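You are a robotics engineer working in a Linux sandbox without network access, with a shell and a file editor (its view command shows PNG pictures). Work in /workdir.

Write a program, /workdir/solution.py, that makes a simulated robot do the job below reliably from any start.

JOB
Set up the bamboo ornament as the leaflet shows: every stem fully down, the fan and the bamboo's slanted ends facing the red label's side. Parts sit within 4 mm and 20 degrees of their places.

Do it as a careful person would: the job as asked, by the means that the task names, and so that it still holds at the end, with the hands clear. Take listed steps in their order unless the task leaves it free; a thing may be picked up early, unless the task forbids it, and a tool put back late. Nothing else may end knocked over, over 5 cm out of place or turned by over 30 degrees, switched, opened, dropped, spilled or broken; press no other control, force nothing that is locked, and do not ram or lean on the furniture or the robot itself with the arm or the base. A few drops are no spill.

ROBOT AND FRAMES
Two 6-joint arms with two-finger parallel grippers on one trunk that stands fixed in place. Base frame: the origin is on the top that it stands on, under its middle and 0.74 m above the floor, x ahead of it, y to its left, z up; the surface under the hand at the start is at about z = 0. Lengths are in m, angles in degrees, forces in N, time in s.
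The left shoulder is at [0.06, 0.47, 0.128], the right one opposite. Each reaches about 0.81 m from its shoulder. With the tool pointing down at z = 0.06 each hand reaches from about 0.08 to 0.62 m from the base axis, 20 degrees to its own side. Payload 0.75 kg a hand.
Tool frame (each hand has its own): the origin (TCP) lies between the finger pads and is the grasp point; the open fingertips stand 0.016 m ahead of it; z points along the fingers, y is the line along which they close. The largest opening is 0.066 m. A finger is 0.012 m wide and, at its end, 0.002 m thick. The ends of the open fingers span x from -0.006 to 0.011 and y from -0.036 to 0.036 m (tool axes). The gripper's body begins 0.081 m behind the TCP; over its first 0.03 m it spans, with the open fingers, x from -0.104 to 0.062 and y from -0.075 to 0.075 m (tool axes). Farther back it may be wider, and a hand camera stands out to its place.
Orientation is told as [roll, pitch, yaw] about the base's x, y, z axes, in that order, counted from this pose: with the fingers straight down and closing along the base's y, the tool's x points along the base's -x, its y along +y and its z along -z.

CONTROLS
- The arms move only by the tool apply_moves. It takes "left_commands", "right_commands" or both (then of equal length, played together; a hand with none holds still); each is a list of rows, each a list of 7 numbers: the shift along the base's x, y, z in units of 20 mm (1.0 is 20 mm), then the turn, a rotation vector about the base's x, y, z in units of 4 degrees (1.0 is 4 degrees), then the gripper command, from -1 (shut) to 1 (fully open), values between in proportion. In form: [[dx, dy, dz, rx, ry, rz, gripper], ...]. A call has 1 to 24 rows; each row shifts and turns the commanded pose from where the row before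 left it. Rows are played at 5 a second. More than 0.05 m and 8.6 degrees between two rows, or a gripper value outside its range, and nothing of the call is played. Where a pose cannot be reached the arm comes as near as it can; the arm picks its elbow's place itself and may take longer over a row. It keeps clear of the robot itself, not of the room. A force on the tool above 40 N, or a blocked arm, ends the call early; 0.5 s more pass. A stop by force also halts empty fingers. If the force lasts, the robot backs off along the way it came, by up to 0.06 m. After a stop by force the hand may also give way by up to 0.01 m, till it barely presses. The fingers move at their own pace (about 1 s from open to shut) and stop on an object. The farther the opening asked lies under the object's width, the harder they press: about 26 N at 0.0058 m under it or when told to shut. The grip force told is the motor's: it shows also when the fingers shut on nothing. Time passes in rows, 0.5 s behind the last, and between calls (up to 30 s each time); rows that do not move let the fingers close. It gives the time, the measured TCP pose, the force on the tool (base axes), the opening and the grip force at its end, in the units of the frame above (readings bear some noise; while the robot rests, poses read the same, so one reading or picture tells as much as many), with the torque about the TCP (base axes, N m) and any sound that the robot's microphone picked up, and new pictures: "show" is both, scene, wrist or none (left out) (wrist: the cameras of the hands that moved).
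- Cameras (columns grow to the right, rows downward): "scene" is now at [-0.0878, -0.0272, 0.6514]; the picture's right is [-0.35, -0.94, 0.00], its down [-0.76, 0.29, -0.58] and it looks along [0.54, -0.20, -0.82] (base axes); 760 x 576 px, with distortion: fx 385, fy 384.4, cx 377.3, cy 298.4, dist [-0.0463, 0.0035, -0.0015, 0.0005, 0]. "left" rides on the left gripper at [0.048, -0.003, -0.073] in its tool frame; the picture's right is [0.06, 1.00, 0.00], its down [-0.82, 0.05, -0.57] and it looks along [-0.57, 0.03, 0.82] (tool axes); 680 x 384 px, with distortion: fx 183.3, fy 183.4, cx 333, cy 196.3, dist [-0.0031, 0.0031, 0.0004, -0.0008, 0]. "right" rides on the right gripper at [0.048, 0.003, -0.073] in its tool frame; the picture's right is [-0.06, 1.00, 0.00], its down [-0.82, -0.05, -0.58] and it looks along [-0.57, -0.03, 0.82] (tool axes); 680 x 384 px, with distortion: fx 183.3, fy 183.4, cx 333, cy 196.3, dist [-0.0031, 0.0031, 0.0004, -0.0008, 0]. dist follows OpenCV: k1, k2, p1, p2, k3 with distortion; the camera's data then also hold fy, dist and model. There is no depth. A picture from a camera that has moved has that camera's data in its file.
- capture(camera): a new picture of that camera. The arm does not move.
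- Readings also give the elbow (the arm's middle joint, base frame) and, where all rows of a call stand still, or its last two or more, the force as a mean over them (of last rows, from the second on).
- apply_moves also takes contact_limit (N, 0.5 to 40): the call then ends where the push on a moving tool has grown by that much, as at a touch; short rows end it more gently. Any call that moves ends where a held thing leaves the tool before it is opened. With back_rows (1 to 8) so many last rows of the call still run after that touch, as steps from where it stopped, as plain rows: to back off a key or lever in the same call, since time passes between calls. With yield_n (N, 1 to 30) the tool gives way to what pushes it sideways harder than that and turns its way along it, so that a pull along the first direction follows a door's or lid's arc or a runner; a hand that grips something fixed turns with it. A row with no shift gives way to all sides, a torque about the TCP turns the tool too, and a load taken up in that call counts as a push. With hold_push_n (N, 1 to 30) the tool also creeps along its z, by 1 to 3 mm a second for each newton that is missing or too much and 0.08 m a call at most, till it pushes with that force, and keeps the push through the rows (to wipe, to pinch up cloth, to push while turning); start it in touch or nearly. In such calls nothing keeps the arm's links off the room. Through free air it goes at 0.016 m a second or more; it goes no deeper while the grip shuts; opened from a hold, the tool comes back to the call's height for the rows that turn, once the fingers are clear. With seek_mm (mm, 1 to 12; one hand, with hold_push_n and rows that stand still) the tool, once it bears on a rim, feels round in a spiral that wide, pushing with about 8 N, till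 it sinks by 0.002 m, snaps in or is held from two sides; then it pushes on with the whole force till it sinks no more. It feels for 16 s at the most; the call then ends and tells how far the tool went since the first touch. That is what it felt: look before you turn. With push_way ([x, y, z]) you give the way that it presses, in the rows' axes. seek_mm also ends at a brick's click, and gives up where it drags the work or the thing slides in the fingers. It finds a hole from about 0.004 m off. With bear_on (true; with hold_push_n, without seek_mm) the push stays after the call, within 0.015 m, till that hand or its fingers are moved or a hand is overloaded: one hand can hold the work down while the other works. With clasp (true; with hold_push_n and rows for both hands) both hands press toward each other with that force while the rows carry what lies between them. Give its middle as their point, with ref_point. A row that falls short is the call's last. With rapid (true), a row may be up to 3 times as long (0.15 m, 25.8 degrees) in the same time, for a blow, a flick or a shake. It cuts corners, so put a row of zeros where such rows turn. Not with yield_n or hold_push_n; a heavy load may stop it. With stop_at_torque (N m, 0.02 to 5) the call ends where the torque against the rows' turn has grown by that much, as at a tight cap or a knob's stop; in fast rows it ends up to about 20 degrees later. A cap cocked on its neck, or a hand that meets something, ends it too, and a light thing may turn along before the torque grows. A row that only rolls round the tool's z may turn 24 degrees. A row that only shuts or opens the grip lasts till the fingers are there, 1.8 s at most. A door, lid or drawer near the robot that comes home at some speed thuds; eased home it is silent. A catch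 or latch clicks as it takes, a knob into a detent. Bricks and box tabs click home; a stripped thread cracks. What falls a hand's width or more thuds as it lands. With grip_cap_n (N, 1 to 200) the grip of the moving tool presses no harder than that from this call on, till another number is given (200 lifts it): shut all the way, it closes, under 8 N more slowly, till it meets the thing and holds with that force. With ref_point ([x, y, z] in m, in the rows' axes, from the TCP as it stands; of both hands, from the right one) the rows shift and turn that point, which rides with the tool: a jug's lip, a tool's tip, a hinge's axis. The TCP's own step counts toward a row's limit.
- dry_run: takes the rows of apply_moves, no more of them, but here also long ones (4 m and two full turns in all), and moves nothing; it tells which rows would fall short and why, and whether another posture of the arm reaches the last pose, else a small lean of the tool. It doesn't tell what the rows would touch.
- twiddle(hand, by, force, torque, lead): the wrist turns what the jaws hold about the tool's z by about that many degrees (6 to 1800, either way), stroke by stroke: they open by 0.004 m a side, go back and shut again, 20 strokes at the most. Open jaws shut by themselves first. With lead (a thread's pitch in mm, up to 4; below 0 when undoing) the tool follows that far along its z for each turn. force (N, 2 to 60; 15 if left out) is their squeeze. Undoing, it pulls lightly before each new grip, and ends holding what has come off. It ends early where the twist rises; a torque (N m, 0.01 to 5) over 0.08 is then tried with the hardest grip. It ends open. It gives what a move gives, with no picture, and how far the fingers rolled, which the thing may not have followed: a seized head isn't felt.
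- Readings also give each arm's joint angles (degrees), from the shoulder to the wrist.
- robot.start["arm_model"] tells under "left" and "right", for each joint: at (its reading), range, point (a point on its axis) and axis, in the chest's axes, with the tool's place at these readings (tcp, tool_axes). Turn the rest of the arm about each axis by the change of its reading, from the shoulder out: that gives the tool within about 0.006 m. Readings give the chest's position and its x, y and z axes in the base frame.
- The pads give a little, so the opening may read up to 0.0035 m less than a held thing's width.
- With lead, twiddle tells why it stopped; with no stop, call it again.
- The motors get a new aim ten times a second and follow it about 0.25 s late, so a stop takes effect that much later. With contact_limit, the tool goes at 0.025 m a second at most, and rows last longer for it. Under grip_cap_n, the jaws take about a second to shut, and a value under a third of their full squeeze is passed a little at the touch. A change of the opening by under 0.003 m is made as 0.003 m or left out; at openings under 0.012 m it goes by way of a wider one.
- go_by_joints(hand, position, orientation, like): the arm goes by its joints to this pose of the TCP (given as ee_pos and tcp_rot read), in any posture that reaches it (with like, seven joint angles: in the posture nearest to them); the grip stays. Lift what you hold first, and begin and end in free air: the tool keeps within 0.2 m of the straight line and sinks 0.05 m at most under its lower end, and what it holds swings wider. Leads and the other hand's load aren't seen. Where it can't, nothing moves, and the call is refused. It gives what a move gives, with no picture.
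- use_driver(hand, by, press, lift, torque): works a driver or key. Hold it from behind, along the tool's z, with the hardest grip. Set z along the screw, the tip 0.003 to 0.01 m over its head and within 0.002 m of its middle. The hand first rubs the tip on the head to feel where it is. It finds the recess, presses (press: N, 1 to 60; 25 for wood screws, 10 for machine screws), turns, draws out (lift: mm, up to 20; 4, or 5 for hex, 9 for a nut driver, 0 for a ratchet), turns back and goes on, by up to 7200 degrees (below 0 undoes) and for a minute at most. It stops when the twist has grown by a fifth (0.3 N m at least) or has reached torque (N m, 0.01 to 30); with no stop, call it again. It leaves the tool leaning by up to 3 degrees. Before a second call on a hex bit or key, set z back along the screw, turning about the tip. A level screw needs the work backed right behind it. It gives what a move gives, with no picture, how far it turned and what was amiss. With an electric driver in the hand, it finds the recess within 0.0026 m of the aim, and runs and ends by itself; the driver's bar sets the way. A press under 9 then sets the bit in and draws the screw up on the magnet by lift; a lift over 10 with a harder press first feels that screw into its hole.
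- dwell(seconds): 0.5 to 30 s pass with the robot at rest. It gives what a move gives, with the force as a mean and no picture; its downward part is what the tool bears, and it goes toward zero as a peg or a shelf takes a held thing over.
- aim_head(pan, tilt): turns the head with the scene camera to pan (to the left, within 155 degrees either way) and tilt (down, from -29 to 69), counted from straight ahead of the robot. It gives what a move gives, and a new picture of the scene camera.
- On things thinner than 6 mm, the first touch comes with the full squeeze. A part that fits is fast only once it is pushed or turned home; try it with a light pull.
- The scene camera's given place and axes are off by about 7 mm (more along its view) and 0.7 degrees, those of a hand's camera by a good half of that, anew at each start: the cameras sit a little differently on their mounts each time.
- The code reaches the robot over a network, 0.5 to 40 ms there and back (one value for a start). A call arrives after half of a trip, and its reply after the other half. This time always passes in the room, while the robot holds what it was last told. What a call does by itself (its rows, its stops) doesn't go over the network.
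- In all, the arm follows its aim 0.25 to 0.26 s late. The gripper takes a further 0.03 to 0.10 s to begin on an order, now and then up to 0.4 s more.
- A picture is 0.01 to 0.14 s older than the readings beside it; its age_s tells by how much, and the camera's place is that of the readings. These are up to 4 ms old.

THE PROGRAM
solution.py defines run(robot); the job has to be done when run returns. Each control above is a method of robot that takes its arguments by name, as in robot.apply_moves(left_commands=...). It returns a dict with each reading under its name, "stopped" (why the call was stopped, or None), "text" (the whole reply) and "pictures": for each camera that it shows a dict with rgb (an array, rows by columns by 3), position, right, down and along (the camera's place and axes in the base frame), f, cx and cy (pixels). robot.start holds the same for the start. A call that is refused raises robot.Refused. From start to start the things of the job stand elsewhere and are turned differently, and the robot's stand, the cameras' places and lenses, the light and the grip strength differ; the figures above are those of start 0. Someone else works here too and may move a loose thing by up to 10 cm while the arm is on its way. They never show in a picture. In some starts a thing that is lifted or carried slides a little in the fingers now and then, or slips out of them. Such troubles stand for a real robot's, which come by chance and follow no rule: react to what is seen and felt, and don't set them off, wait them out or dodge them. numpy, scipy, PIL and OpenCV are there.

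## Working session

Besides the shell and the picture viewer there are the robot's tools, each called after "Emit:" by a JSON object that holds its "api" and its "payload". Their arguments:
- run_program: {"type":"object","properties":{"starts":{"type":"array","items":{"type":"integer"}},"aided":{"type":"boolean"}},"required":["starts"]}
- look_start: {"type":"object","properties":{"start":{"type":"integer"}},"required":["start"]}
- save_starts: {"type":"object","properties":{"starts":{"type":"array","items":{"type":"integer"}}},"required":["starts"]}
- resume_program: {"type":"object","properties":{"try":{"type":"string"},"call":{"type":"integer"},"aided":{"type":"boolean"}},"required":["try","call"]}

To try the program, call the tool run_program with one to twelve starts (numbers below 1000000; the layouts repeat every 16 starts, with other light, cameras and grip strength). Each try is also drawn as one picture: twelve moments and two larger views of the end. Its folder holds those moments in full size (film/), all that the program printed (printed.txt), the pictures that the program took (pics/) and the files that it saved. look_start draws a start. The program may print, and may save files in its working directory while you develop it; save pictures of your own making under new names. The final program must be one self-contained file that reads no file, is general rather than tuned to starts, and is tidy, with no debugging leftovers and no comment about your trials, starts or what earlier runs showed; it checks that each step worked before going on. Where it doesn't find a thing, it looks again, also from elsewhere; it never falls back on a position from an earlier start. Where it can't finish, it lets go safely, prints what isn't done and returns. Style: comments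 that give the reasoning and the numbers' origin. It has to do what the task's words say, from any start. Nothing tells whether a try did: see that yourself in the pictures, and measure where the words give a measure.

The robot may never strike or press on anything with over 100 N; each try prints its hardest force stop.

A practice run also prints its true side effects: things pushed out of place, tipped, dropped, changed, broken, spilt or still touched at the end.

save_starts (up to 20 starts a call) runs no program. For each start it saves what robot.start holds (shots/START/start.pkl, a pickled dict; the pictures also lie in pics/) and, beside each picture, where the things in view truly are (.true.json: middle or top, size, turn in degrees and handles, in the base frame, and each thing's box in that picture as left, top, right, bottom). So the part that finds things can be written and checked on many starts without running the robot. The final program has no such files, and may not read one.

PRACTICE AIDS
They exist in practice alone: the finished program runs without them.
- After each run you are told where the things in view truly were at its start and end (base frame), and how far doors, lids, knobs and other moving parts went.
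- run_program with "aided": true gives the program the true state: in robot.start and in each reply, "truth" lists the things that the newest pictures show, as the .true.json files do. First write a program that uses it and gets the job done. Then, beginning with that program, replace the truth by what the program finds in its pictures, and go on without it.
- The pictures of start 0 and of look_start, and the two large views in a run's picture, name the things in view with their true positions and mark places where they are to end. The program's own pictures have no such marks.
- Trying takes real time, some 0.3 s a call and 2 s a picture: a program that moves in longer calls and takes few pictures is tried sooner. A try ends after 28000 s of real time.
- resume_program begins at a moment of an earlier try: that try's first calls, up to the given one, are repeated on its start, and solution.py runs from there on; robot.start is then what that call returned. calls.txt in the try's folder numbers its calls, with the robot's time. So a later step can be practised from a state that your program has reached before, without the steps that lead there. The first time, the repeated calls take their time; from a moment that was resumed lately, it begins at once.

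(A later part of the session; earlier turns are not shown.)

Emit:
{"api": "run_program", "payload": {"starts": [0,15], "aided": true}}

```text
start 0: the program ran to its end; ended at 1236 s after 457 calls; force stops 0; side effects: none; picture: runs/012_start0/film.png
truly, at the start (base frame, m): ornament base middle [0.3, -0.157, 0.034], turned -109.0 degrees; short bamboo middle [0.315, 0.073, 0.069], turned -118.0 degrees; middle bamboo middle [0.335, 0.021, 0.084], turned 2.0 degrees; tall bamboo middle [0.295, 0.124, 0.099], turned -33.0 degrees; pine sprig middle [0.382, -0.34, 0.015], turned 10.0 degrees; pine sprig middle [0.135, -0.268, 0.015], turned -168.0 degrees; plum blossom sprig middle [0.233, -0.391, 0.069], turned -92.0 degrees; berry sprig middle [0.235, -0.319, 0.065], turned -92.0 degrees; purple kale rosette middle [0.19, 0.094, 0.038], turned -163.0 degrees; gold fan middle [0.26, 0.008, 0.051], turned -28.0 degrees; wiring chart middle [0.601, 0.54, 0.163], turned -90.0 degrees; sprig stand middle [0.272, -0.356, 0.014], turned -92.0 degrees; blue plug middle [0.328, 0.392, 0.007], turned -90.0 degrees; yellow plug middle [0.33, 0.336, 0.007], turned -90.0 degrees; yellow plug middle [0.33, 0.216, 0.007], turned -90.0 degrees; yellow lead middle [0.22, 0.276, 0.003]
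truly, at the end (base frame, m): ornament base middle [0.3, -0.157, 0.034], turned -109.0 degrees; short bamboo middle [0.299, -0.175, 0.098], turned -115.0 degrees; middle bamboo middle [0.31, -0.142, 0.113], turned -112.0 degrees; tall bamboo middle [0.338, -0.17, 0.128], turned -113.0 degrees; pine sprig middle [0.325, -0.22, 0.099], turned -160.0 degrees; pine sprig middle [0.358, -0.124, 0.099], turned -135.0 degrees; plum blossom sprig middle [0.31, -0.102, 0.098], turned 45.0 degrees; berry sprig middle [0.275, -0.206, 0.094], turned -5.0 degrees; purple kale rosette middle [0.266, -0.118, 0.073], turned -41.0 degrees; gold fan middle [0.247, -0.169, 0.08], turned -110.0 degrees; sprig stand middle [0.271, -0.358, 0.014], turned -91.0 degrees; blue plug middle [0.328, 0.392, 0.007], turned -90.0 degrees; yellow plug middle [0.33, 0.336, 0.007], turned -90.0 degrees; yellow lead middle [0.22, 0.276, 0.003]; wiring chart middle [0.601, 0.54, 0.163], turned -90.0 degrees; yellow plug middle [0.33, 0.216, 0.007], turned -90.0 degrees
Trying again: no free way for the left arm
solution.py:2229: RuntimeWarning: invalid value encountered in arccos
  return 'TRUE-me %s tilt %s/%.0f yaw %s/%.0f' % ((t['centre'] + _T['off'] - mine) / MM, t.get('tilt'), np.arccos(part.frame[2, 2]) / DEG, t.get('yaw'), heading(part.frame) / DEG)
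Trying again: the robot refused a move: row 11 steps farther than a row can; nothing moved
Not in place: pine sprig

start 15: the program ran to its end; ended at 2502 s after 989 calls; force stops 0; side effects: none; picture: runs/012_start15/film.png
truly, at the start (base frame, m): ornament base middle [0.302, -0.169, 0.034], turned -88.0 degrees; short bamboo middle [0.187, 0.038, 0.069], turned -142.0 degrees; middle bamboo middle [0.185, -0.017, 0.084], turned -22.0 degrees; tall bamboo middle [0.189, 0.093, 0.099], turned -57.0 degrees; pine sprig middle [0.171, -0.158, 0.015], turned -7.0 degrees; pine sprig middle [0.156, -0.335, 0.015], turned -162.0 degrees; plum blossom sprig middle [0.266, -0.433, 0.069], turned -87.0 degrees; berry sprig middle [0.263, -0.361, 0.065], turned -87.0 degrees; purple kale rosette middle [0.086, -0.142, 0.038], turned 156.0 degrees; gold fan middle [0.111, 0.001, 0.051], turned -52.0 degrees; blue plug middle [0.328, 0.392, 0.007], turned -90.0 degrees; wiring chart middle [0.601, 0.54, 0.163], turned -90.0 degrees; yellow plug middle [0.33, 0.336, 0.007], turned -90.0 degrees; yellow plug middle [0.33, 0.216, 0.007], turned -90.0 degrees; yellow lead middle [0.219, 0.276, 0.003]; sprig stand middle [0.302, -0.395, 0.014], turned -87.0 degrees
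truly, at the end (base frame, m): ornament base middle [0.368, -0.221, 0.034], turned -139.0 degrees; short bamboo middle [0.358, -0.236, 0.098], turned -155.0 degrees; middle bamboo middle [0.384, -0.214, 0.113], turned -131.0 degrees; tall bamboo middle [0.13, -0.146, 0.014], turned 88.0 degrees; pine sprig middle [0.357, -0.292, 0.099], turned 153.0 degrees; pine sprig middle [0.439, -0.222, 0.099], turned 18.0 degrees; plum blossom sprig middle [0.406, -0.181, 0.098], turned -120.0 degrees; berry sprig middle [0.32, -0.25, 0.094], turned 63.0 degrees; purple kale rosette middle [0.359, -0.167, 0.073], turned -72.0 degrees; gold fan middle [0.316, -0.204, 0.08], turned -117.0 degrees; sprig stand middle [0.3, -0.398, 0.014], turned -86.0 degrees; blue plug middle [0.328, 0.392, 0.007], turned -90.0 degrees; yellow plug middle [0.33, 0.336, 0.007], turned -90.0 degrees; yellow lead middle [0.219, 0.276, 0.003]; wiring chart middle [0.601, 0.54, 0.163], turned -90.0 degrees; yellow plug middle [0.33, 0.216, 0.007], turned -90.0 degrees
Trying again: the middle bamboo is not where it was
Trying again: the middle bamboo did not go into its hole
Trying again: the middle bamboo is not seen in the fingers
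Trying again: no way was found to take the middle bamboo
Trying again: the middle bamboo is not where it was
Trying again: the pine sprig did not go into its hole
Trying again: no way was found to take the short bamboo
Trying again: no way was found to take the short bamboo
Trying again: no way was found to take the short bamboo
Trying again: the short bamboo is not where it was
Trying again: the short bamboo is not seen in the fingers
Giving up: the short bamboo could not be set
Not in place: short bamboo, middle bamboo, tall bamboo, pine sprig, pine sprig, berry sprig, plum blossom sprig, gold fan, kale rosette
```

```bash
cd /workdir; sed -n '26,130p' runs/012_start0/log.txt | cut -c1-260
```

```text
[83 c21 cpu43] pick ('right', 'short bamboo', 'h86 t60 d-7 az130', 'TRUE-me [ 0.2 -0.   0.1] tilt 0/1 yaw -118.0/-116')
      fit#40 short bamboo [15] 0.77/161 [ 0.2 -0.5 -0.4  1.1  0.4 -2.6]
       settle [ 5.6 -4.3  4.2 -1.5  1.3 -2.2] 4 [ 1.1 -0.3  0.7  0.2  0.   0. ]
       settle [-0.4  0.1  0.  -0.1  0.1  0.3] 0 [-0.4  0.1  0.  -0.1  0.1  0.3]
       shut 26.0 25.9
     pick -> width 26.0 force [ 0.7  0.1 -5.1]
     seating -> cost 0.1
[136 c34 cpu45] insert ('right', 'turned 0')
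      fit#41 short bamboo [16, 17] 0.77/193 [1.4 0.6 1.1 0.  0.8 1. ]
     sight -> foot [-0.1  1.6 42.8] axis [ 0.7 -1.8] TRUE-me [ 0.2 -1.  -1.2] tilt 2/2 yaw -110.0/-108
       settle [-18.3  -1.4  -9.7  -1.4  -0.    1.4] 2 [ 0.2 -0.8 -0.4  0.1 -0.2 -0. ]
      fit#42 short bamboo [18, 19] 0.71/221 [-1.1 -0.6 -1.5 -0.2 -0.2 -1.1]
     sight -> foot [-0.7 -1.5  8.9] axis [-0.2  0.1] TRUE-me [0.6 0.1 0.6] tilt 1/0 yaw -110.0/-110
     lower (0.2 -0.4 4.4|4.0) (0.2 -0.7 -0.8|3.5) (0.6 -0.3 -5.4|3.5) (-0.2 -0.2 -10.0|4.0) (-0.7 -0.2 -15.4|4.5) (-0.2 -0.4 -21.3|4.1)
      fit#43 short bamboo [20, 21] 0.77/262 [ 0.   0.2 -0.1 -0.1 -0.2 -1.3]
     sight -> foot [  0.4  -0.5 -21.6] axis [-0.2  1.1] TRUE-me [ 0.6 -0.   0.1] tilt 2/1 yaw -110.0/-111
      fit#44 short bamboo [22, 23] 0.70/296 [ 0.2  0.3 -0.2  0.3  0.1 -4.9]
     check -> short bamboo True z -0.2 yaw -6.6 TRUE-me [-0.2 -0.   0.7] tilt 0/0 yaw -115.0/-115
[166 c55 cpu49] fill ================ 1 middle bamboo
     first_grasp -> cost 1.0
[166 c55 cpu50] pick ('right', 'middle bamboo', 'h116 t20 d0 az40', 'TRUE-me [-0.8 -0.1  0. ] tilt 0/0 yaw 2.0/0')
      fit#45 middle bamboo [24] 0.77/195 [-0.6  0.6  1.   1.8 -1.   2.2]
       settle [ 1.  -1.1  9.   2.   3.   2.3] 1 [ 3.8  0.6 10.7  0.4  1.2 -0. ]
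       settle [ 2.4 -0.1  3.2 -0.1  0.2 -0.2] 1 [ 2.2 -1.   2.3  0.2  0.4 -0.2]
       shut 26.0 26.3
     pick -> width 25.8 force [-0.6 -0.4 -4.7]
     seating -> cost 0.7
[186 c65 cpu51] insert ('right', 'turned 0')
      fit#46 middle bamboo [25, 26] 0.71/224 [-0.6  0.4  1.6  0.8  0.3 -0.3]
     sight -> foot [12.4  4.8 43.2] axis [-2.   2.5] TRUE-me [ 0.2 -1.7 -2.6] tilt 2/3 yaw -110.0/-109
       settle [ -1.5  10.9 -22.   -0.9  -3.1   0.5] 2 [-0.2  0.3  1.1  0.1 -0.   0.1]
      fit#47 middle bamboo [27, 28] 0.68/235 [ 1.1 -0.1 -2.  -0.2  1.  -1.7]
     sight -> foot [-1.6 -1.3  8.9] axis [ 0.6 -0.6] TRUE-me [ 0.5 -1.3 -1.4] tilt 1/1 yaw -110.0/-111
     lower (-0.8 -0.1 8.7|-1.2) (-0.2 -1.4 4.9|2.2) (-0.3 -0.7 2.1|2.9) (-0.9 -0.8 -4.0|3.1) (-0.8 -0.9 -9.7|3.8) (-1.1 -1.2 -16.0|3.6) (-1.1 -1.6 -21.7|2.7)
      fit#48 middle bamboo [29, 30] 0.71/214 [ 0.9 -0.  -0.6  1.3  0.3 -0.3]
     sight -> foot [  1.5  -0.9 -22.8] axis [-0.2 -1.3] TRUE-me [-0.5  0.2 -0.7] tilt 2/1 yaw -110.0/-111
      fit#49 middle bamboo [31, 32] 0.74/295 [ 0.  -0.1  0.1  0.5 -0.5 -1.7]
     check -> middle bamboo True z 0.1 yaw -4.4 TRUE-me [ 0.2 -0.4  0.4] tilt 0/1 yaw -112.0/-113
[224 c86 cpu61] fill ================ 2 tall bamboo
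     first_grasp -> cost 2.3
[224 c86 cpu62] pick ('right', 'tall bamboo', 'h146 t40 d0 az70', 'TRUE-me [ 0.8  1.1 -0.4] tilt 0/0 yaw -33.0/-32')
[224 c86 cpu65] recover ('TROUBLE', NoWay('no free way for the left arm'), [0.0559, 0.0659])
     first_grasp -> cost 2.4
[224 c86 cpu66] pick ('right', 'tall bamboo', 'h146 t40 d0 az70', 'TRUE-me [ 0.8  1.1 -0.4] tilt 0/0 yaw -33.0/-32')
      fit#50 tall bamboo [33] 0.82/196 [ 0.5  2.2 -0.2  2.9 -1.  -2.4]
       settle [ 3.1 -1.1  5.  -1.5  4.7 -2. ] 2 [ 0.3 -1.2  1.8  0.5 -0.   0.1]
       settle [-0.8  0.1 -1.3 -0.4 -0.2 -0.2] 0 [-0.8  0.1 -1.3 -0.4 -0.2 -0.2]
       shut 26.0 26.2
     pick -> width 26.0 force [-1.4 -8.  -5.2]
     seating -> cost 0.9
[253 c96 cpu68] insert ('right', 'turned 0')
      fit#51 tall bamboo [34, 35] 0.77/213 [-0.2  0.3 -0.6 -0.4  1.2 -0.6]
     sight -> foot [12.1 -0.3 32.5] axis [-0.2  1.1] TRUE-me [ 0.4 -0.5  0.1] tilt 0/1 yaw -108.0/-109
       settle [-12.4   9.3  -2.8   0.7  -0.9  -0.3] 1 [-0.4  0.7 -0.2  0.   0.1 -0.3]
      fit#52 tall bamboo [36, 37] 0.81/186 [-0.4 -0.1  0.3  0.9  1.4  0.1]
     sight -> foot [-3.3  3.7 10.7] axis [ 0.6 -1.5] TRUE-me [ 1.6 -2.2 -0.2] tilt 1/2 yaw -108.0/-109
     lower (-1.8 -1.1 6.8|1.0) (0.6 0.1 7.2|0.7) (-0.2 -1.8 2.9|2.8) (-1.0 -1.7 1.6|-1.6) (-0.5 -1.1 0.7|-2.6) (0.9 -0.5 0.4|3.2) (1.8 0.1 0.3|7.7)
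      fit#53 tall bamboo [38, 39] 0.79/211 [ 0.1 -0.1 -0.  -0.9 -0.2 -0.7]
     sight -> foot [ 1.4 -2.7  0.2] axis [ 0.2 -0.8] TRUE-me [ 0.4 -1.   0.3] tilt 1/1 yaw -109.0/-110
       settle [-0.2 -1.4  4.2  0.7  1.   1.2] 1 [-0.6 -0.4 -0.5  0.   0.   0.3]
      fit#54 tall bamboo [40, 41] 0.77/212 [ 0.7 -0.2  0.2 -0.9 -0.6 -0.4]
     sight -> foot [-0.1 -3.7 13.1] axis [0.1 1.2] TRUE-me [ 1.  -0.4 -0.5] tilt 1/1 yaw -108.0/-109
     lower (0.2 -1.3 10.2|-2.3) (0.1 1.1 8.1|3.4) (-0.6 -0.6 4.6|2.1) (-0.5 0.1 -0.1|0.8) (-0.6 -1.1 -2.6|5.4) (-0.3 -1.4 -6.2|4.5) (-0.1 -1.4 -11.4|3.2) (-0.7 -1.3 -17.4|1.8)
      fit#55 tall bamboo [42, 43] 0.83/171 [ 0.3 -0.  -0.  -0.8 -0.9 -0.4]
     sight -> foot [ -0.1  -5.7 -19. ] axis [-0.1  2.7] TRUE-me [ 0.3  1.3 -0.4] tilt 1/3 yaw -108.0/-110
       settle [ 2.3  0.9  0.9  2.6 -1.7 -0.5] 1 [-1.1  0.6 -2.2 -0.1  0.   0.1]
      fit#56 tall bamboo [44, 45] 0.73/184 [-0.7  0.6  1.   1.7  0.   0.9]
     sight -> foot [ 2.1  2.1 10.9] axis [-0.8 -1.2] TRUE-me [-0.7 -0.2 -1.3] tilt 2/1 yaw -107.0/-108
     lower (-0.5 -2.2 6.1|1.0) (0.2 -0.1 5.0|1.5) (-1.3 0.5 1.3|3.0) (0.3 0.0 0.8|2.9) (5.6 -2.9 -0.0|8.0)
      fit#57 tall bamboo [46, 47] 0.84/162 [-0.4  0.2 -0.8  0.3  4.3 -0.7]
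     sight -> foot [-2.9  4.5 -0.5] axis [ 2.1 -3.6] TRUE-me [ 1.6 -1.7 -0.7] tilt 4/4 yaw -108.0/-108
       settle [-1.  -2.   4.2 -1.1  4.1  0.9] 2 [-2.3  2.  -2.3 -0.5 -0.   0.1]
      fit#58 tall bamboo [48, 49] 0.77/176 [ 0.5 -0.4  0.2  0.2 -0.6  0.3]
     sight -> foot [ 2.6 -1.5 12. ] axis [-1.1  0.2] TRUE-me [ 0.3 -1.  -0.5] tilt 0/1 yaw -109.0/-109
     lower (-0.8 -1.3 8.1|2.3) (-0.2 -0.4 2.8|0.5) (-0.1 -0.6 -1.5|3.4) (0.4 -0.6 -6.0|3.7) (0.1 -1.9 -10.8|1.2) (0.2 -3.0 -15.4|3.3) (0.4 -3.1 -19.8|4.4)
      fit#59 tall bamboo [50, 51] 0.89/149 [ 0.3  0.1  0.1  0.6  1.2 -1.3]
     sight -> foot [ -0.9   0.1 -20.1] axis [-0.9 -0.5] TRUE-me [ 1.5 -1.5 -0.3] tilt 1/1 yaw -110.0/-110
      fit#60 tall bamboo [52, 53] 0.77/181 [-0.5  0.3  1.1  0.9 -0.3 -1.3]
     check -> tall bamboo True z 1.1 yaw -3.4 TRUE-me [ 1.  -1.3 -0.6] tilt 0/1 yaw -112.0/-112
[331 c162 cpu79] fill ================ 3 pine sprig
     first_grasp -> cost 4.1
     first_grasp -> cost 4.1
[331 c162 cpu80] pick ('right', 'pine sprig', 'h39 t60 d-7 az140', 'TRUE-me [ 0.3 -0.1 -0. ] tilt 90/90 yaw -168.0/11')
      fit#61 pine sprig [54] 0.96/152 [ 0.1  0.  -0.1  0.6  0.1  0. ]
       settle [ 1.7  0.5 -1.7 -1.1  1.   1. ] 1 [ 0.8  1.2 -0.4 -0.3  0.  -0.2]
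       settle [ 0.5 -0.2  1.3  0.2 -0.  -0.3] 0 [ 0.5 -0.2  1.3  0.2 -0.  -0.3]
       shut 10.5 26.0
     pick -> width 10.5 force [-1.5  0.2 -5. ]
     seating -> cost 2.4
[351 c170 cpu80] insert ('right', 'turned 110')
      fit#62 pine sprig [55, 56] 0.83/179 [ 0.1 -0.5  2.  -0.4  0.9  0. ]
     sight -> foot [  8.8 -10.4  44.5] axis [1.1 0.6] TRUE-me [-0.2 -0.3 -0.5] tilt 2/1 yaw -129.0/1
       settle [-12.9   1.9 -23.   -0.5  -0.4   1.1] 3 [ 2.2 -0.9  2.3 -0.3 -0.1 -0. ]
      fit#63 pine sprig [57, 58] 0.87/197 [-0.8  0.2 -0.6  0.3  0.7  0. ]
     sight -> foot [ 0.1 -0.  12.5] axis [-0.6  0.6] TRUE-me [ 0.5 -0.6 -0.5] tilt 0/1 yaw -128.0/1
     lower (0.8 0.2 11.2|3.2) (0.4 -0.1 8.1|2.9) (-0.1 -0.2 5.0|3.4) (-0.5 -0.5 0.3|3.6) (-0.9 -0.9 -4.0|3.3) (-1.0 -0.9 -7.8|3.1) (-0.8 -0.7 -12.5|3.5) (-0.8 -0.8 -18.2|3.3)
      fit#64 pine sprig [59, 60] 0.78/130 [ 1.   0.3  2.  -0.5  1.   0. ]
     sight -> foot [ -0.5  -1.  -17. ] axis [-2.1  0.5] TRUE-me [ 1.5 -0.3 -1.9] tilt 1/2 yaw -129.0/1
      fit#65 pine sprig [61, 62] 0.90/168 [-0.  -0.2 -3.1  0.3 -0.1  0. ]
     check -> pine sprig True z -3.1 yaw 110.1 TRUE-me [-0.1 -0.4  3.1] tilt 0/0 yaw -135.0/1
[390 c193 cpu89] fill ================ 4 pine sprig
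     first_grasp -> cost 2.3
[390 c193 cpu90] pick ('right', 'pine sprig', 'h82 t50 d-7 az50', 'TRUE-me [0.2 0.3 0.4] tilt 90/91 yaw 10.0/-171')
      fit#66 pine sprig [63] 0.98/144 [ 0.3  0.5  0.4 -0.4 -0.1  0. ]
       settle [ 3.8 -2.4 -3.8  1.3  0.4 -0.6] 0 [ 3.8 -2.4 -3.8  1.3  0.4 -0.6]
```

View /workdir/runs/012_start0/film.png

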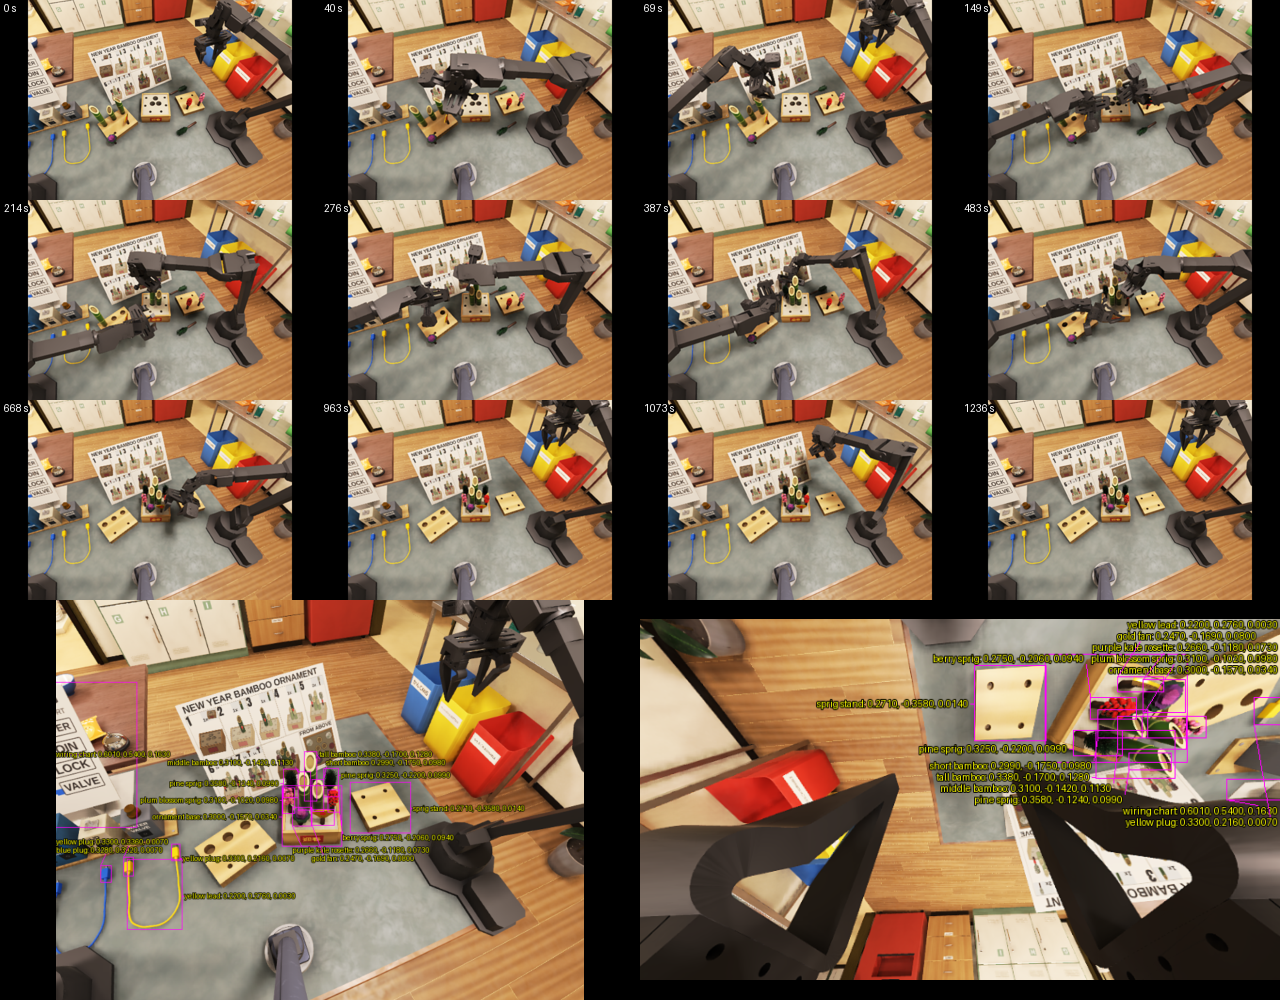

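```bash
cd /workdir && ls -l --time-style=full-iso runs/012_start0 runs/012_start15 | awk '{print $5,$7,$9}'; ls -l --time-style=full-iso runs/012_start0/pics | awk '{print $7,$9}' | grep png | sed -n '1~25p'; tail -1 runs/012_start0/log.txt;  tail -1 runs/012_start15/log.txt; head -5 runs/012_start0/calls.txt | cut -c1-200; sed -n '130,400p' runs/012_start0/log.txt | cut -c1-220 | grep -v settle
```

```text
  
  
10853 00:00:00.000000000 calls.txt
4096 10:18:26.082357963 film
1715060 00:00:00.000000000 film.png
29198 10:16:54.902362058 log.txt
12288 10:16:30.449584851 pics
409 10:16:54.902362058 printed.txt
116363 09:40:27.908837039 solution.py
66639745 10:16:55.046362052 views.pkl
  
  
  
24057 00:00:00.000000000 calls.txt
4096 10:50:57.054270347 film
1646457 00:00:00.000000000 film.png
60968 10:49:07.174275282 log.txt
20480 10:48:37.998233965 pics
789 10:49:07.174275282 printed.txt
116363 09:40:25.984084880 solution.py
127514461 10:49:07.422275271 views.pkl
00:00:00.000000000 000_left.png
00:00:00.000000000 071_right.png
00:00:00.000000000 171_left.png
00:00:00.000000000 263_right.png
00:00:00.000000000 359_right.png
00:00:00.000000000 426_left.png
00:00:00.000000000 475_right.png
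END 1236.3 456 pictures 163 cpu 312.479525068 [4]
END 2501.8 989 pictures 327 cpu 529.326464608 [0, 1, 2, 3, 4, 5, 6, 7, 8]
1 2.0 s apply_moves
2 7.3 s apply_moves
3 13.0 s apply_moves
4 15.7 s apply_moves
5 19.4 s apply_moves
       shut 28.3 26.4
     pick -> width 28.3 force [-1.3 -0.5 -6.4]
     seating -> cost 0.1
[417 c203 cpu91] insert ('right', 'turned 160')
      fit#67 pine sprig [64, 65] 0.82/194 [-0.8 -0.2 -0.3 -0.5 -0.9  0. ]
     sight -> foot [-0.   0.1 22.4] axis [ 0.6 -0.4] TRUE-me [-0.9 -0.1 -0.4] tilt 1/1 yaw -162.0/52
      fit#68 pine sprig [66, 67] 0.86/198 [-0.4 -0.2  0.1  0.7 -0.6  0. ]
     sight -> foot [-0.4 -0.6 11.5] axis [ 0.6 -0.3] TRUE-me [-0.4  0.5  0.5] tilt 1/1 yaw -163.0/51
     lower (-0.8 -0.1 8.5|3.8) (-0.4 0.2 4.7|4.3) (0.6 0.5 0.7|3.6) (0.5 0.8 -3.3|3.9) (0.5 1.1 -8.4|3.4) (0.2 0.6 -14.1|4.0) (0.0 0.5 -20.0|3.3)
      fit#69 pine sprig [68, 69] 0.87/158 [ 1.3 -0.2  2.5  0.1  1.2  0. ]
     sight -> foot [ -0.1  -0.  -18. ] axis [0.9 0.9] TRUE-me [-0.1 -0.5 -1.9] tilt 1/1 yaw -163.0/51
      fit#70 pine sprig [70, 71] 0.91/176 [-0.1  0.1  0.6 -0.4 -0.1  0. ]
     check -> pine sprig True z 0.6 yaw 160.3 TRUE-me [ 0.4 -0.7 -0.6] tilt 0/nan yaw -160.0/51
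[448 c223 cpu95] fill ================ 5 berry sprig
     first_grasp -> cost 0.6
[448 c223 cpu96] pick ('right', 'berry sprig', 'h98 t20 d0 az60', 'TRUE-me [-0.3  0.3  0.5] tilt 0/0 yaw -92.0/-117')
      fit#71 berry sprig [72] 0.99/73 [-0.3 -0.  -0.3 -0.2  0.1  0. ]
       shut 25.4 25.8
     pick -> width 25.4 force [ 0.1  0.1 -4.2]
     seating -> cost 0.4
[472 c233 cpu97] insert ('right', 'turned 80')
      fit#72 berry sprig [73, 74] 0.95/127 [ 1.2  0.6  1.4 -0.1 -0.3  0. ]
     sight -> foot [-11.1  -1.2  18.8] axis [1.1 0.7] TRUE-me [-0.8 -1.  -1.8] tilt 1/1 yaw -4.0/-29
      fit#73 berry sprig [75, 76] 0.87/120 [-2.  -0.1 -0.2 -0.1 -1.3  0. ]
     sight -> foot [ 0.   0.9 10.8] axis [-0.9 -0.8] TRUE-me [ 0.2  0.5 -0.8] tilt 1/1 yaw -3.0/-28
     lower (0.6 -0.3 7.4|5.1) (0.4 -0.0 4.1|2.7) (-0.2 -0.3 0.9|3.3) (-0.8 -0.3 -3.3|4.0) (-0.4 -0.3 -7.1|2.7) (-0.4 -0.3 -12.8|4.0) (-0.5 -0.2 -17.5|3.4)
      fit#74 berry sprig [77, 78] 0.94/109 [ 0.7 -0.8  1.5  0.2  0.4  0. ]
     sight -> foot [ -0.3  -0.8 -16.5] axis [-0.7 -0.6] TRUE-me [-0.6  1.1 -2.8] tilt 1/1 yaw -4.0/-29
      fit#75 berry sprig [79, 80] 0.90/113 [ 0.1 -0.1 -0.7  0.5  0.   0. ]
     check -> berry sprig True z 0.1 yaw 79.3 TRUE-me [ 0.8  2.1 -4.3] tilt 0/nan yaw -5.0/-29
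[501 c255 cpu100] fill ================ 6 plum blossom sprig
     first_grasp -> cost 0.4
[501 c255 cpu100] pick ('right', 'plum blossom sprig', 'h111 t0 d0 az170', 'TRUE-me [ 1.5 -0.6  1. ] tilt 0/0 yaw -91.0/-23')
      fit#76 plum blossom sprig [81] 1.00/44 [-0.1 -0.4 -0.2  0.4  0.3  0. ]
       shut 23.5 25.7
     pick -> width 23.5 force [-0.9  1.2 -4.7]
     seating -> cost 0.3
[519 c264 cpu101] insert ('right', 'turned 220')
      fit#77 block [82, 83] 0.22/202 [ 2.5 -0.6  0.   0.   0.   1.3]
      base False [0. 0. 0.]
      fit#78 plum blossom sprig [82, 83] 0.85/128 [-1.3  1.5  5.2 -0.   1.8  0. ]
     sight -> foot [-11.2   2.4  24.5] axis [ 1.9 -0.5] TRUE-me [ 0.  -1.1 -4.8] tilt 1/2 yaw 43.0/112
      fit#79 block [84, 85] 0.88/228 [-0.3  0.9  0.   0.   0.   0.6]
      fit#80 plum blossom sprig [84, 85] 0.86/133 [ 1.1 -0.2 -4.1 -0.1 -1.1  0. ]
     sight -> foot [-0.1 -1.6 11.3] axis [-0.1  1. ] TRUE-me [-0.9 -0.1 -0.8] tilt 2/1 yaw 43.0/111
     lower (0.2 0.2 9.8|2.9) (-0.1 0.0 7.2|3.1) (-0.4 0.3 3.5|3.6) (-0.8 -0.0 -0.2|3.5) (-0.5 -0.2 -3.9|3.5) (-0.8 -0.3 -7.8|3.5) (-0.9 -0.3 -13.1|2.9) (-0.9 -0.6 -18.2|3.5)
      fit#81 plum blossom sprig [86, 87] 0.83/128 [-0.   0.2 -0.4 -0.1  0.2  0. ]
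     sight -> foot [ -1.   -0.5 -19.1] axis [-0.2  0.4] TRUE-me [-1.   0.5 -0.4] tilt 1/0 yaw 43.0/111
      fit#82 plum blossom sprig [88, 89] 0.90/129 [-0.   0.1  0.7  0.2 -0.1  0. ]
     check -> plum blossom sprig True z 0.7 yaw -139.8 TRUE-me [-0.2  0.5 -0.2] tilt 0/0 yaw 45.0/111
[556 c288 cpu107] fill ================ 7 gold fan
     first_grasp -> cost 2.0
[556 c288 cpu107] pick ('right', 'gold fan', 'h80 t0 d-7 az0', 'TRUE-me [0.3 0.7 0.6] tilt 0/2 yaw -28.0/154')
      fit#83 gold fan [90] 0.78/51 [ 0.1 -1.1  0.3  1.9  0.1 -2.2]
       shut 2.9 26.3
     pick -> width 2.9 force [ 0.7  1.  -4.7]
     seating -> cost 1.3
[576 c297 cpu108] insert ('right', 'turned 180')
      fit#84 gold fan [91, 92] 0.94/78 [ 0.6  0.2  1.1 -0.1 -0.5  0.9]
     sight -> foot [ 2.1  1.3 35.1] axis [-2.  1.] TRUE-me [-0.  -0.4 -1.1] tilt 2/2 yaw -109.0/72
      fit#85 gold fan [93, 94] 0.90/103 [-0.4  0.  -0.2 -0.3  0.1  0. ]
     sight -> foot [ 0.2 -1.1 11.3] axis [-0.3  0.2] TRUE-me [-0.4 -0.2 -0.3] tilt 0/0 yaw -110.0/71
     lower (-1.4 -0.5 7.9|3.4) (-1.0 -1.0 2.9|3.2) (-0.2 -1.7 0.8|-2.8) (0.6 0.1 1.0|-2.6) (1.3 2.7 0.6|5.4) (-0.0 0.5 -0.5|0.9) (-0.8 -0.3 -3.9|0.7) (-0.7 -0.4 -7.4|3.7) (-1.0 -0.2 -12.2|4.3) (-0.8 -0.2 -17.4|3.9)
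      fit#86 gold fan [95, 96] 0.84/74 [-0.5 -0.1  0.7  0.1 -0.6 -0.4]
     sight -> foot [ -0.6  -0.1 -17. ] axis [-0.1 -0.5] TRUE-me [ 0.2  0.3 -1. ] tilt 0/0 yaw -110.0/71
      fit#87 gold fan [98, 97] 0.85/115 [-0.   0.3  0.7  0.  -0.2 -1.2]
     check -> gold fan True z 0.7 yaw 178.5 TRUE-me [-0.1 -0.2 -0.7] tilt 0/0 yaw -110.0/70
[608 c320 cpu112] fill ================ 8 kale rosette
     first_grasp -> cost 2.9
[608 c320 cpu113] pick ('left', 'kale rosette', 'h62 t30 d-7 az220', 'TRUE-me [ 1.1  0.5 -0.8] tilt 0/0 yaw -163.0/-19')
      fit#88 kale rosette [99] 0.99/80 [ 0.4  0.1 -0.  -0.3  0.6  0. ]
       shut 39.1 25.8
     pick -> width 39.1 force [-0.3  0.9 -5.2]
     seating -> cost 2.3
[628 c328 cpu113] insert ('left', 'turned 200')
      fit#89 kale rosette [100, 101] 0.96/181 [-1.   0.7 -0.4  2.   0.6  0. ]
     sight -> foot [-8.8 15.3 17.3] axis [-1.6 -4.5] TRUE-me [-0.7 -0.6 -0.2] tilt 5/5 yaw -53.0/91
      fit#90 kale rosette [102, 103] 0.91/174 [ 0.7 -0.7  0.2  0.1 -0.   0. ]
     sight -> foot [ 1.4  0.3 14.6] axis [-0.3 -0.2] TRUE-me [-0.7  0.5 -0.6] tilt 1/0 yaw -54.0/91
     lower (0.9 -0.2 11.5|0.8) (-0.8 0.2 7.8|0.2) (-1.7 -0.3 4.7|2.7) (-1.4 -0.1 0.1|1.8) (-0.6 1.5 -5.8|2.6) (-1.4 2.4 -9.4|2.9) (-1.8 3.0 -13.4|3.3) (-2.1 3.7 -18.8|4.6)
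      fit#91 kale rosette [104, 105] 0.93/114 [-0.4 -0.3  0.6 -0.1 -4.2  0. ]
     sight -> foot [  0.2   0.4 -18.4] axis [-3.1  3.1] TRUE-me [ 0.3  0.2 -0.5] tilt 6/4 yaw -54.0/91
      fit#92 kale rosette [106, 107] 1.00/131 [-0.1  0.   1.5  1.3 -2.7  0. ]
     check -> kale rosette True z 1.5 yaw -160.5 TRUE-me [-0.4 -0.5 -1.4] tilt 5/3 yaw -41.0/91
[661 c354 cpu118] inspect 
      fit#93 short bamboo [108, 110, 111, 109] 0.55/295 [ -0.5   0.3 -12.7  -0.4   0.2  -1.7]
     check -> short bamboo True z -12.0 yaw -7.4 TRUE-me [-1.   0.8  4.4] tilt 0/nan yaw -115.0/-116
      fit#94 middle bamboo [108, 111, 110, 109] 0.30/310 [ -0.3   0.7  -6.4  -3.1   1.9 -13.5]
     check -> middle bamboo False z 1.6 yaw -4.1 TRUE-me [-0.1 -0.9 -4.3] tilt 0/nan yaw -112.0/-113
      fit#95 middle bamboo [108, 111, 110, 112] 0.32/247 [ 0.4  1.2 -3.7 -1.7 -2.   1.1]
     check -> middle bamboo False z 1.6 yaw -4.1 TRUE-me [-0.  -0.9 -4.3] tilt 0/nan yaw -112.0/-113
      fit#96 middle bamboo [108, 113, 111, 110] 0.31/331 [-0.5  0.7 -0.6 -2.8  1.2 -9.3]
     check -> middle bamboo False z 1.6 yaw -4.1 TRUE-me [-0.1 -0.9 -4.3] tilt 0/nan yaw -112.0/-113
      fit#97 tall bamboo [108, 109, 111, 113] 0.35/304 [ 0.8 -0.2 -3.  -0.7  1.  18. ]
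     check -> tall bamboo False z 2.6 yaw -3.1 TRUE-me [-0.1 -0.8 -5.9] tilt 0/nan yaw -112.0/-112
      fit#98 tall bamboo [108, 114, 109, 111] 0.27/347 [ 0.3 -1.   1.  -0.1  0.6  1.4]
     check -> tall bamboo False z 2.6 yaw -3.1 TRUE-me [-0.1 -0.9 -5.9] tilt 0/nan yaw -112.0/-112
      fit#99 tall bamboo [108, 115, 114, 109] 0.28/482 [-0.5 -0.3 -2.2 -0.   0.5 13.3]
     check -> tall bamboo False z 2.6 yaw -3.1 TRUE-me [-0.1 -0.9 -5.9] tilt 0/nan yaw -112.0/-112
      fit#100 pine sprig [108, 115, 110, 111] 0.49/219 [ 0.1  0.6 -2.5 -1.2  2.   0. ]
     check -> pine sprig False z 2.0 yaw 160.6 TRUE-me [-0.6  1.6 -4.7] tilt 0/nan yaw -160.0/52
      fit#101 pine sprig [116, 108, 115, 110] 0.75/241 [ -0.    0.4 -16.6  -1.2   2.1   0. ]
     check -> pine sprig True z -15.2 yaw 161.1 TRUE-me [-0.6 -1.6  6.9] tilt 0/nan yaw -160.0/52
      fit#102 pine sprig [108, 113, 115, 111] 0.73/226 [-0.8 -0.2  0.9  1.3 -0.1  0. ]
     check -> pine sprig True z -0.9 yaw 109.7 TRUE-me [-0.6  0.1 -7.4] tilt 0/nan yaw -135.0/1
      fit#103 berry sprig [110, 108, 109, 111] 0.44/214 [-0.1  0.3 -6.7 -1.2 -1.2  0. ]
     check -> berry sprig False z 0.6 yaw 79.3 TRUE-me [ 1.   2.7 -5.6] tilt 0/nan yaw -5.0/-30
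      fit#104 berry sprig [117, 110, 108, 109] 0.60/234 [ 0.   0.3 -6.2 -2.4  0.4  0. ]
     check -> berry sprig True z -6.1 yaw 78.1 TRUE-me [ -1.    0.  -10.1] tilt 0/nan yaw -5.0/-31
      fit#105 plum blossom sprig [112, 111, 113, 115] 0.94/247 [ 0.  -0.1 -1.1  0.4  0.4  0. ]
     check -> plum blossom sprig True z -0.4 yaw -139.8 TRUE-me [-0.6 -0.1  0.9] tilt 0/1 yaw 45.0/111
      fit#106 gold fan [111, 108, 110, 114] 0.62/137 [ 0.1  0.1 -2.2  1.5 -1.3  3.4]
     check -> gold fan True z -1.5 yaw -178.1 TRUE-me [-0.8  0.9  1.5] tilt 0/2 yaw -110.0/73
      fit#107 kale rosette [111, 112, 117, 115] 0.96/197 [-0.  -0.  -0.4  0.7 -0.8  0. ]
     check -> kale rosette True z 1.1 yaw -160.5 TRUE-me [-0.9  0.1 -1. ] tilt 5/4 yaw -41.0/91
     inspect -> [1, 2]
[739 c371 cpu134] fill ================ 1 middle bamboo
[739 c371 cpu134] search 
      base True [ 1.1 -0.  -0.2]
      fit#108 short bamboo [118, 119, 120, 121, 122] 0.46/107 [ 3.  -2.8 -4.8 -0.3 -1.6 10.9]
      fit#109 pine sprig [118, 119, 120, 121, 122] 0.61/80 [1.  1.1 0.9 0.5 0.  0. ]
      fit#110 pine sprig [118, 119, 120, 121, 122] 0.53/145 [-0.  -2.2  2.6  0.1 -1.5  0. ]
      fit#111 berry sprig [118, 119, 120, 121, 122] 0.37/54 [ 0.3  1.4 -0.6  0.9 -0.5  0. ]
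      fit#112 plum blossom sprig [118, 119, 120, 121, 122] 0.88/72 [-0.1  0.2 -0.1  0.2 -0.1  0. ]
      fit#113 gold fan [118, 119, 120, 121, 122] 0.80/69 [ 2.2  0.9 -0.  -1.4  1.8 -6.5]
      fit#114 kale rosette [118, 119, 120, 121, 122] 0.65/55 [-0.1  0.3  0.2  0.3 -0.9  0. ]
[787 c382 cpu144] take_stock 5
    find tall bamboo 5 0.40/172 [ 315.  -143.6   36.2] [0. 0. 1.]
    find middle bamboo 5 0.60/150 [ 314.7 -143.3   34.6] [0. 0. 1.]
    find berry sprig 5 None None None
    find tall bamboo 10 0.22/122 [ 378.  -761.4   22.5] [-0.5  0.9  0.3]
    find middle bamboo 10 0.27/474 [ 295.7 -121.5   31.1] [-0.  0.  1.]
    find berry sprig 10 0.94/155 [ 275.9 -207.3   35. ] [ 0. -0.  1.]
    find tall bamboo 15 0.28/530 [ 298.2 -110.    34.7] [ 0. -0.  1.]
    find middle bamboo 15 0.28/499 [ 299.4 -112.3   35.2] [-0.  0.  1.]
    find tall bamboo 20 0.75/533 [ 340.2 -167.7   35. ] [-0. -0.  1.]
    find middle bamboo 20 0.67/662 [ 310.3 -143.2   36.2] [0. 0. 1.]
     take_stock -> 
       short bamboo [ 302.4 -176.8   23. ] [-0.  -0.   1.1] -116 
       middle bamboo [ 310.5 -142.6   36.1] [ 0. -0.  1.] -113 
       tall bamboo [ 340.2 -167.7   35. ] [-0. -0.  1.] -114 
       pine sprig [ 331.4 -216.5   -0.1] [-0. -0.  1.] 53 
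       pine sprig [ 356.7 -121.     7. ] [ 0. -0.  1.] -0 
       berry sprig [ 276.3 -207.7   34.1] [0. 0. 1.] 25 
       plum blossom sprig [ 312.2 -103.2   33.9] [ 0. -0.  1.] 111 
       gold fan [ 248.4 -170.1   34.4] [ 0. -0.  1.] 70 
       kale rosette [ 268.9 -120.2   36.1] [ 0. -0.  1.] 90 
       stands [((83, 64), array([284.3,  58.4])), ((64, 64), array([ 308.3, -173.3]))] leaflet (array([ 459. , -141.9]), -81)
[929 c407 cpu219] fill ================ 2 tall bamboo
[929 c407 cpu219] inspect 
      fit#167 short bamboo [138, 139, 140, 141] 0.30/528 [-0.6 -0.1  5.8  1.  -0.   2.7]
     check -> short bamboo False z -12.0 yaw -7.4 TRUE-me [-1.   0.8  4.4] tilt 0/nan yaw -115.0/-116
      fit#168 short bamboo [142, 138, 139, 140] 0.29/414 [ -1.1   0.6  -2.2  -2.8   1.2 -11.9]
     check -> short bamboo False z -12.0 yaw -7.4 TRUE-me [-1.1  0.8  4.4] tilt 0/nan yaw -115.0/-116
      base True [0.5 1.1 0.2]
      fit#169 short bamboo [142, 138, 139, 140] 0.26/425 [ 0.1  0.6  0.9  0.1  0.2 -5.5]
     check -> short bamboo False z -12.0 yaw -7.4 TRUE-me [-1.1  0.8  4.4] tilt 0/nan yaw -115.0/-116
      fit#170 middle bamboo [140, 138, 139, 143] 0.66/267 [ 1.   0.5 -2.1 -0.7 -0.  -4. ]
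     check -> middle bamboo True z -1.0 yaw -8.1 TRUE-me [0.4 0.9 1.5] tilt 0/1 yaw -112.0/-117
      fit#171 tall bamboo [138, 141, 143, 142] 0.67/368 [ 1.7  0.2  0.6 -0.2 -0.2  0.7]
     check -> tall bamboo True z 0.6 yaw -4.3 TRUE-me [ 0.5 -0.4 -0.1] tilt 0/1 yaw -113.0/-113
      fit#172 pine sprig [142, 139, 140, 141] 0.63/152 [ 0.1 -0.1  0.4  1.9  1.1  0. ]
     check -> pine sprig True z -34.7 yaw 162.4 TRUE-me [-7.1 -4.7 34.7] tilt 0/2 yaw -160.0/54
      fit#173 pine sprig [140, 138, 139, 143] 0.67/114 [ 0.   0.2  5.6 -3.5  1.   0. ]
     check -> pine sprig True z -22.4 yaw 108.7 TRUE-me [ 2.6 -8.9 22.5] tilt 0/4 yaw -135.0/0
      fit#174 berry sprig [142, 138, 139, 140] 0.94/227 [-0.4 -0.1 -0.1  0.4 -0.1  0. ]
     check -> berry sprig True z -1.0 yaw 133.9 TRUE-me [0.8 1.1 1. ] tilt 0/0 yaw -5.0/25
      fit#175 plum blossom sprig [140, 139, 138, 141] 0.91/214 [-0.4  0.4  0.6  0.1 -0.5  0. ]
     check -> plum blossom sprig True z -0.5 yaw -139.8 TRUE-me [0.2 1.1 1.1] tilt 0/1 yaw 45.0/112
      fit#176 gold fan [139, 142, 140, 138] 0.87/162 [-0.   0.3  0.3  0.6 -0.5 -0.7]
     check -> gold fan True z -0.3 yaw 178.3 TRUE-me [0.3 0.7 0.3] tilt 0/1 yaw -110.0/70
      fit#177 kale rosette [143, 140, 139, 138] 0.97/193 [ 0.1 -0.   0.2  0.6 -0.7  0. ]
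     check -> kale rosette True z 1.2 yaw -160.5 TRUE-me [-0.8  1.8 -1.2] tilt 5/1 yaw -41.0/91
     inspect -> [0]
[1003 c418 cpu228] fill ================ 0 short bamboo
[1003 c418 cpu228] search 
      fit#178 middle bamboo [144, 145, 146, 147, 148] 0.66/227 [-0.7 -0.1  1.   1.3 -0.3  7.9]
      fit#179 tall bamboo [144, 145, 146, 147, 148] 0.72/212 [ 0.7 -0.4 -0.7  0.3 -1.   2.1]
      fit#180 pine sprig [144, 145, 146, 147, 148] 0.58/50 [ 0.1  0.2 -0.9  0.2  0.   0. ]
      fit#181 pine sprig [144, 145, 146, 147, 148] 0.75/67 [-0.9 -2.3  0.2  0.3 -0.5  0. ]
      fit#182 berry sprig [144, 145, 146, 147, 148] 0.87/127 [ 0.6  0.4  1.2 -0.3 -0.5  0. ]
      fit#183 plum blossom sprig [144, 145, 146, 147, 148] 0.84/134 [ 1.  -0.5  1.1  0.1 -0.   0. ]
      fit#184 gold fan [144, 145, 146, 147, 148] 0.80/113 [ 1.5  0.4  0.  -1.1  1.  -0.2]
      fit#185 kale rosette [144, 145, 146, 147, 148] 0.87/61 [ 1.7  0.7 -1.2  0.4 -0.7  0. ]
[1049 c428 cpu236] take_stock 5
    find short bamboo 5 None None None
    find short bamboo 6 None None None
    find short bamboo 7 None None None
[1073 c431 cpu249] recover ('TROUBLE', Trouble('the robot refused a move: row 11 steps farther than a row can; nothing moved'), [0.0655, 0.0657])
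[1073 c431 cpu249] search 
      fit#198 middle bamboo [151, 152, 153, 154, 155] 0.77/121 [-1.2 -1.9  1.   2.1 -0.6  3.7]
      fit#199 tall bamboo [151, 152, 153, 154, 155] 0.68/132 [ 0.7  0.2 -0.5  0.6 -1.7 -2.5]
      fit#200 pine sprig [151, 152, 153, 154, 155] 0.26/61 [-0.6  0.8  0.4 -0.2  0.   0. ]
      fit#201 pine sprig [151, 152, 153, 154, 155] 0.63/57 [-0.3  0.1 -0.3  0.1 -0.1  0. ]
      fit#202 berry sprig [151, 152, 153, 154, 155] 0.94/31 [ 0.5 -0.3 -0.6 -0.3 -0.2  0. ]
      fit#203 plum blossom sprig [151, 152, 153, 154, 155] 0.86/83 [ 0.2 -1.3  1.   0.7  0.4  0. ]
      fit#204 gold fan [151, 152, 153, 154, 155] 0.86/50 [-0.   0.4 -1.2 -1.4 -0.2  3.8]
      fit#205 kale rosette [151, 152, 153, 154, 155] 0.98/81 [ 0.5 -0.1 -0.2  0.1 -0.5  0. ]
[1128 c443 cpu257] take_stock 5
    find pine sprig 5 0.64/58 [ 355.9 -156.1  195.6] [ 0.1  0.1 -1. ]
    find short bamboo 5 None None None
    find short bamboo 6 None None None
    find short bamboo 7 None None None
    find short bamboo 8 0.84/167 [ 303.7 -176.6   35.2] [-0.  0.  1.]
     take_stock -> 
       short bamboo [ 303.6 -176.2   35.2] [-0.  0.  1.] -116 
       middle bamboo [ 312.8 -144.9   35.2] [-0.  0.  1.] -113 
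       tall bamboo [ 339.8 -172.7   35.1] [-0.  0.  1.] -113 
       pine sprig [ 355.9 -156.1  195.6] [ 0.1  0.1 -1. ] 103 
       pine sprig [ 360.8 -125.6   35.5] [-0.  0.  1.] -0 
       berry sprig [ 276.8 -208.    34.8] [0. 0. 1.] 25 
       plum blossom sprig [ 312.1 -104.9   36.8] [0. 0. 1.] 111 
       gold fan [ 249.4 -170.2   33.4] [-0. -0.  1.] 71 
       kale rosette [ 268.9 -119.9   35.7] [ 0. -0.  1.] 91 
       stands [((83, 64), array([284.3,  58.4])), ((64, 64), array([ 321.9, -167.4]))] leaflet (array([ 459. , -141.9]), -81)
[1177 c449 cpu303] inspect 
      fit#247 short bamboo [160, 159, 161, 162] 0.80/335 [ 0.4 -0.3  0.5  0.2 -0.1  0.7]
     check -> short bamboo True z 0.7 yaw -6.8 TRUE-me [-0.7  0.1 -0.2] tilt 0/0 yaw -115.0/-116
      fit#248 middle bamboo [159, 160, 161, 162] 0.65/344 [-0.6 -0.2  0.2  0.4  0.4 -0.2]
     check -> middle bamboo True z 0.3 yaw -4.7 TRUE-me [0.1 0.5 0.2] tilt 0/nan yaw -112.0/-114
      fit#249 tall bamboo [160, 161, 159, 162] 0.59/384 [-0.6 -0.1 -0.2  0.2  0.4 -1.5]
     check -> tall bamboo True z -0.1 yaw -5.5 TRUE-me [0.6 0.3 0.6] tilt 0/nan yaw -113.0/-114
      fit#250 pine sprig [161, 160, 159, 162] 0.96/113 [-0.  -0.  -3.5 -0.1 -0.4  0. ]
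     check -> pine sprig True z -2.9 yaw 108.8 TRUE-me [-0.2  0.2  2.9] tilt 0/nan yaw -135.0/-0
      fit#251 berry sprig [160, 159, 162, 161] 0.97/181 [ 0.1  0.1 -0.5 -0.1 -0.1  0. ]
     check -> berry sprig True z -0.7 yaw 133.9 TRUE-me [0.2 0.6 0.7] tilt 0/nan yaw -5.0/25
      fit#252 plum blossom sprig [159, 161, 160, 162] 0.91/173 [ 0.7 -0.3  0.2 -0.8 -0.1  0. ]
     check -> plum blossom sprig True z 2.0 yaw -139.8 TRUE-me [-0.4  0.4 -1.6] tilt 0/nan yaw 45.0/111
      fit#253 gold fan [159, 162, 160, 161] 0.83/175 [-0.7  0.2 -0.5  0.9  1.5 -3.4]
     check -> gold fan True z -2.1 yaw 176.4 TRUE-me [-0.5 -0.1  2.1] tilt 0/nan yaw -110.0/67
      fit#254 kale rosette [162, 159, 160, 161] 0.97/130 [-0.   0.  -0.1  0.3 -0.4  0. ]
     check -> kale rosette True z 0.7 yaw -160.6 TRUE-me [-1.3  1.2 -0.7] tilt 5/nan yaw -41.0/91
     inspect -> [4]
END 1236.3 456 pictures 163 cpu 312.479525068 [4]
```

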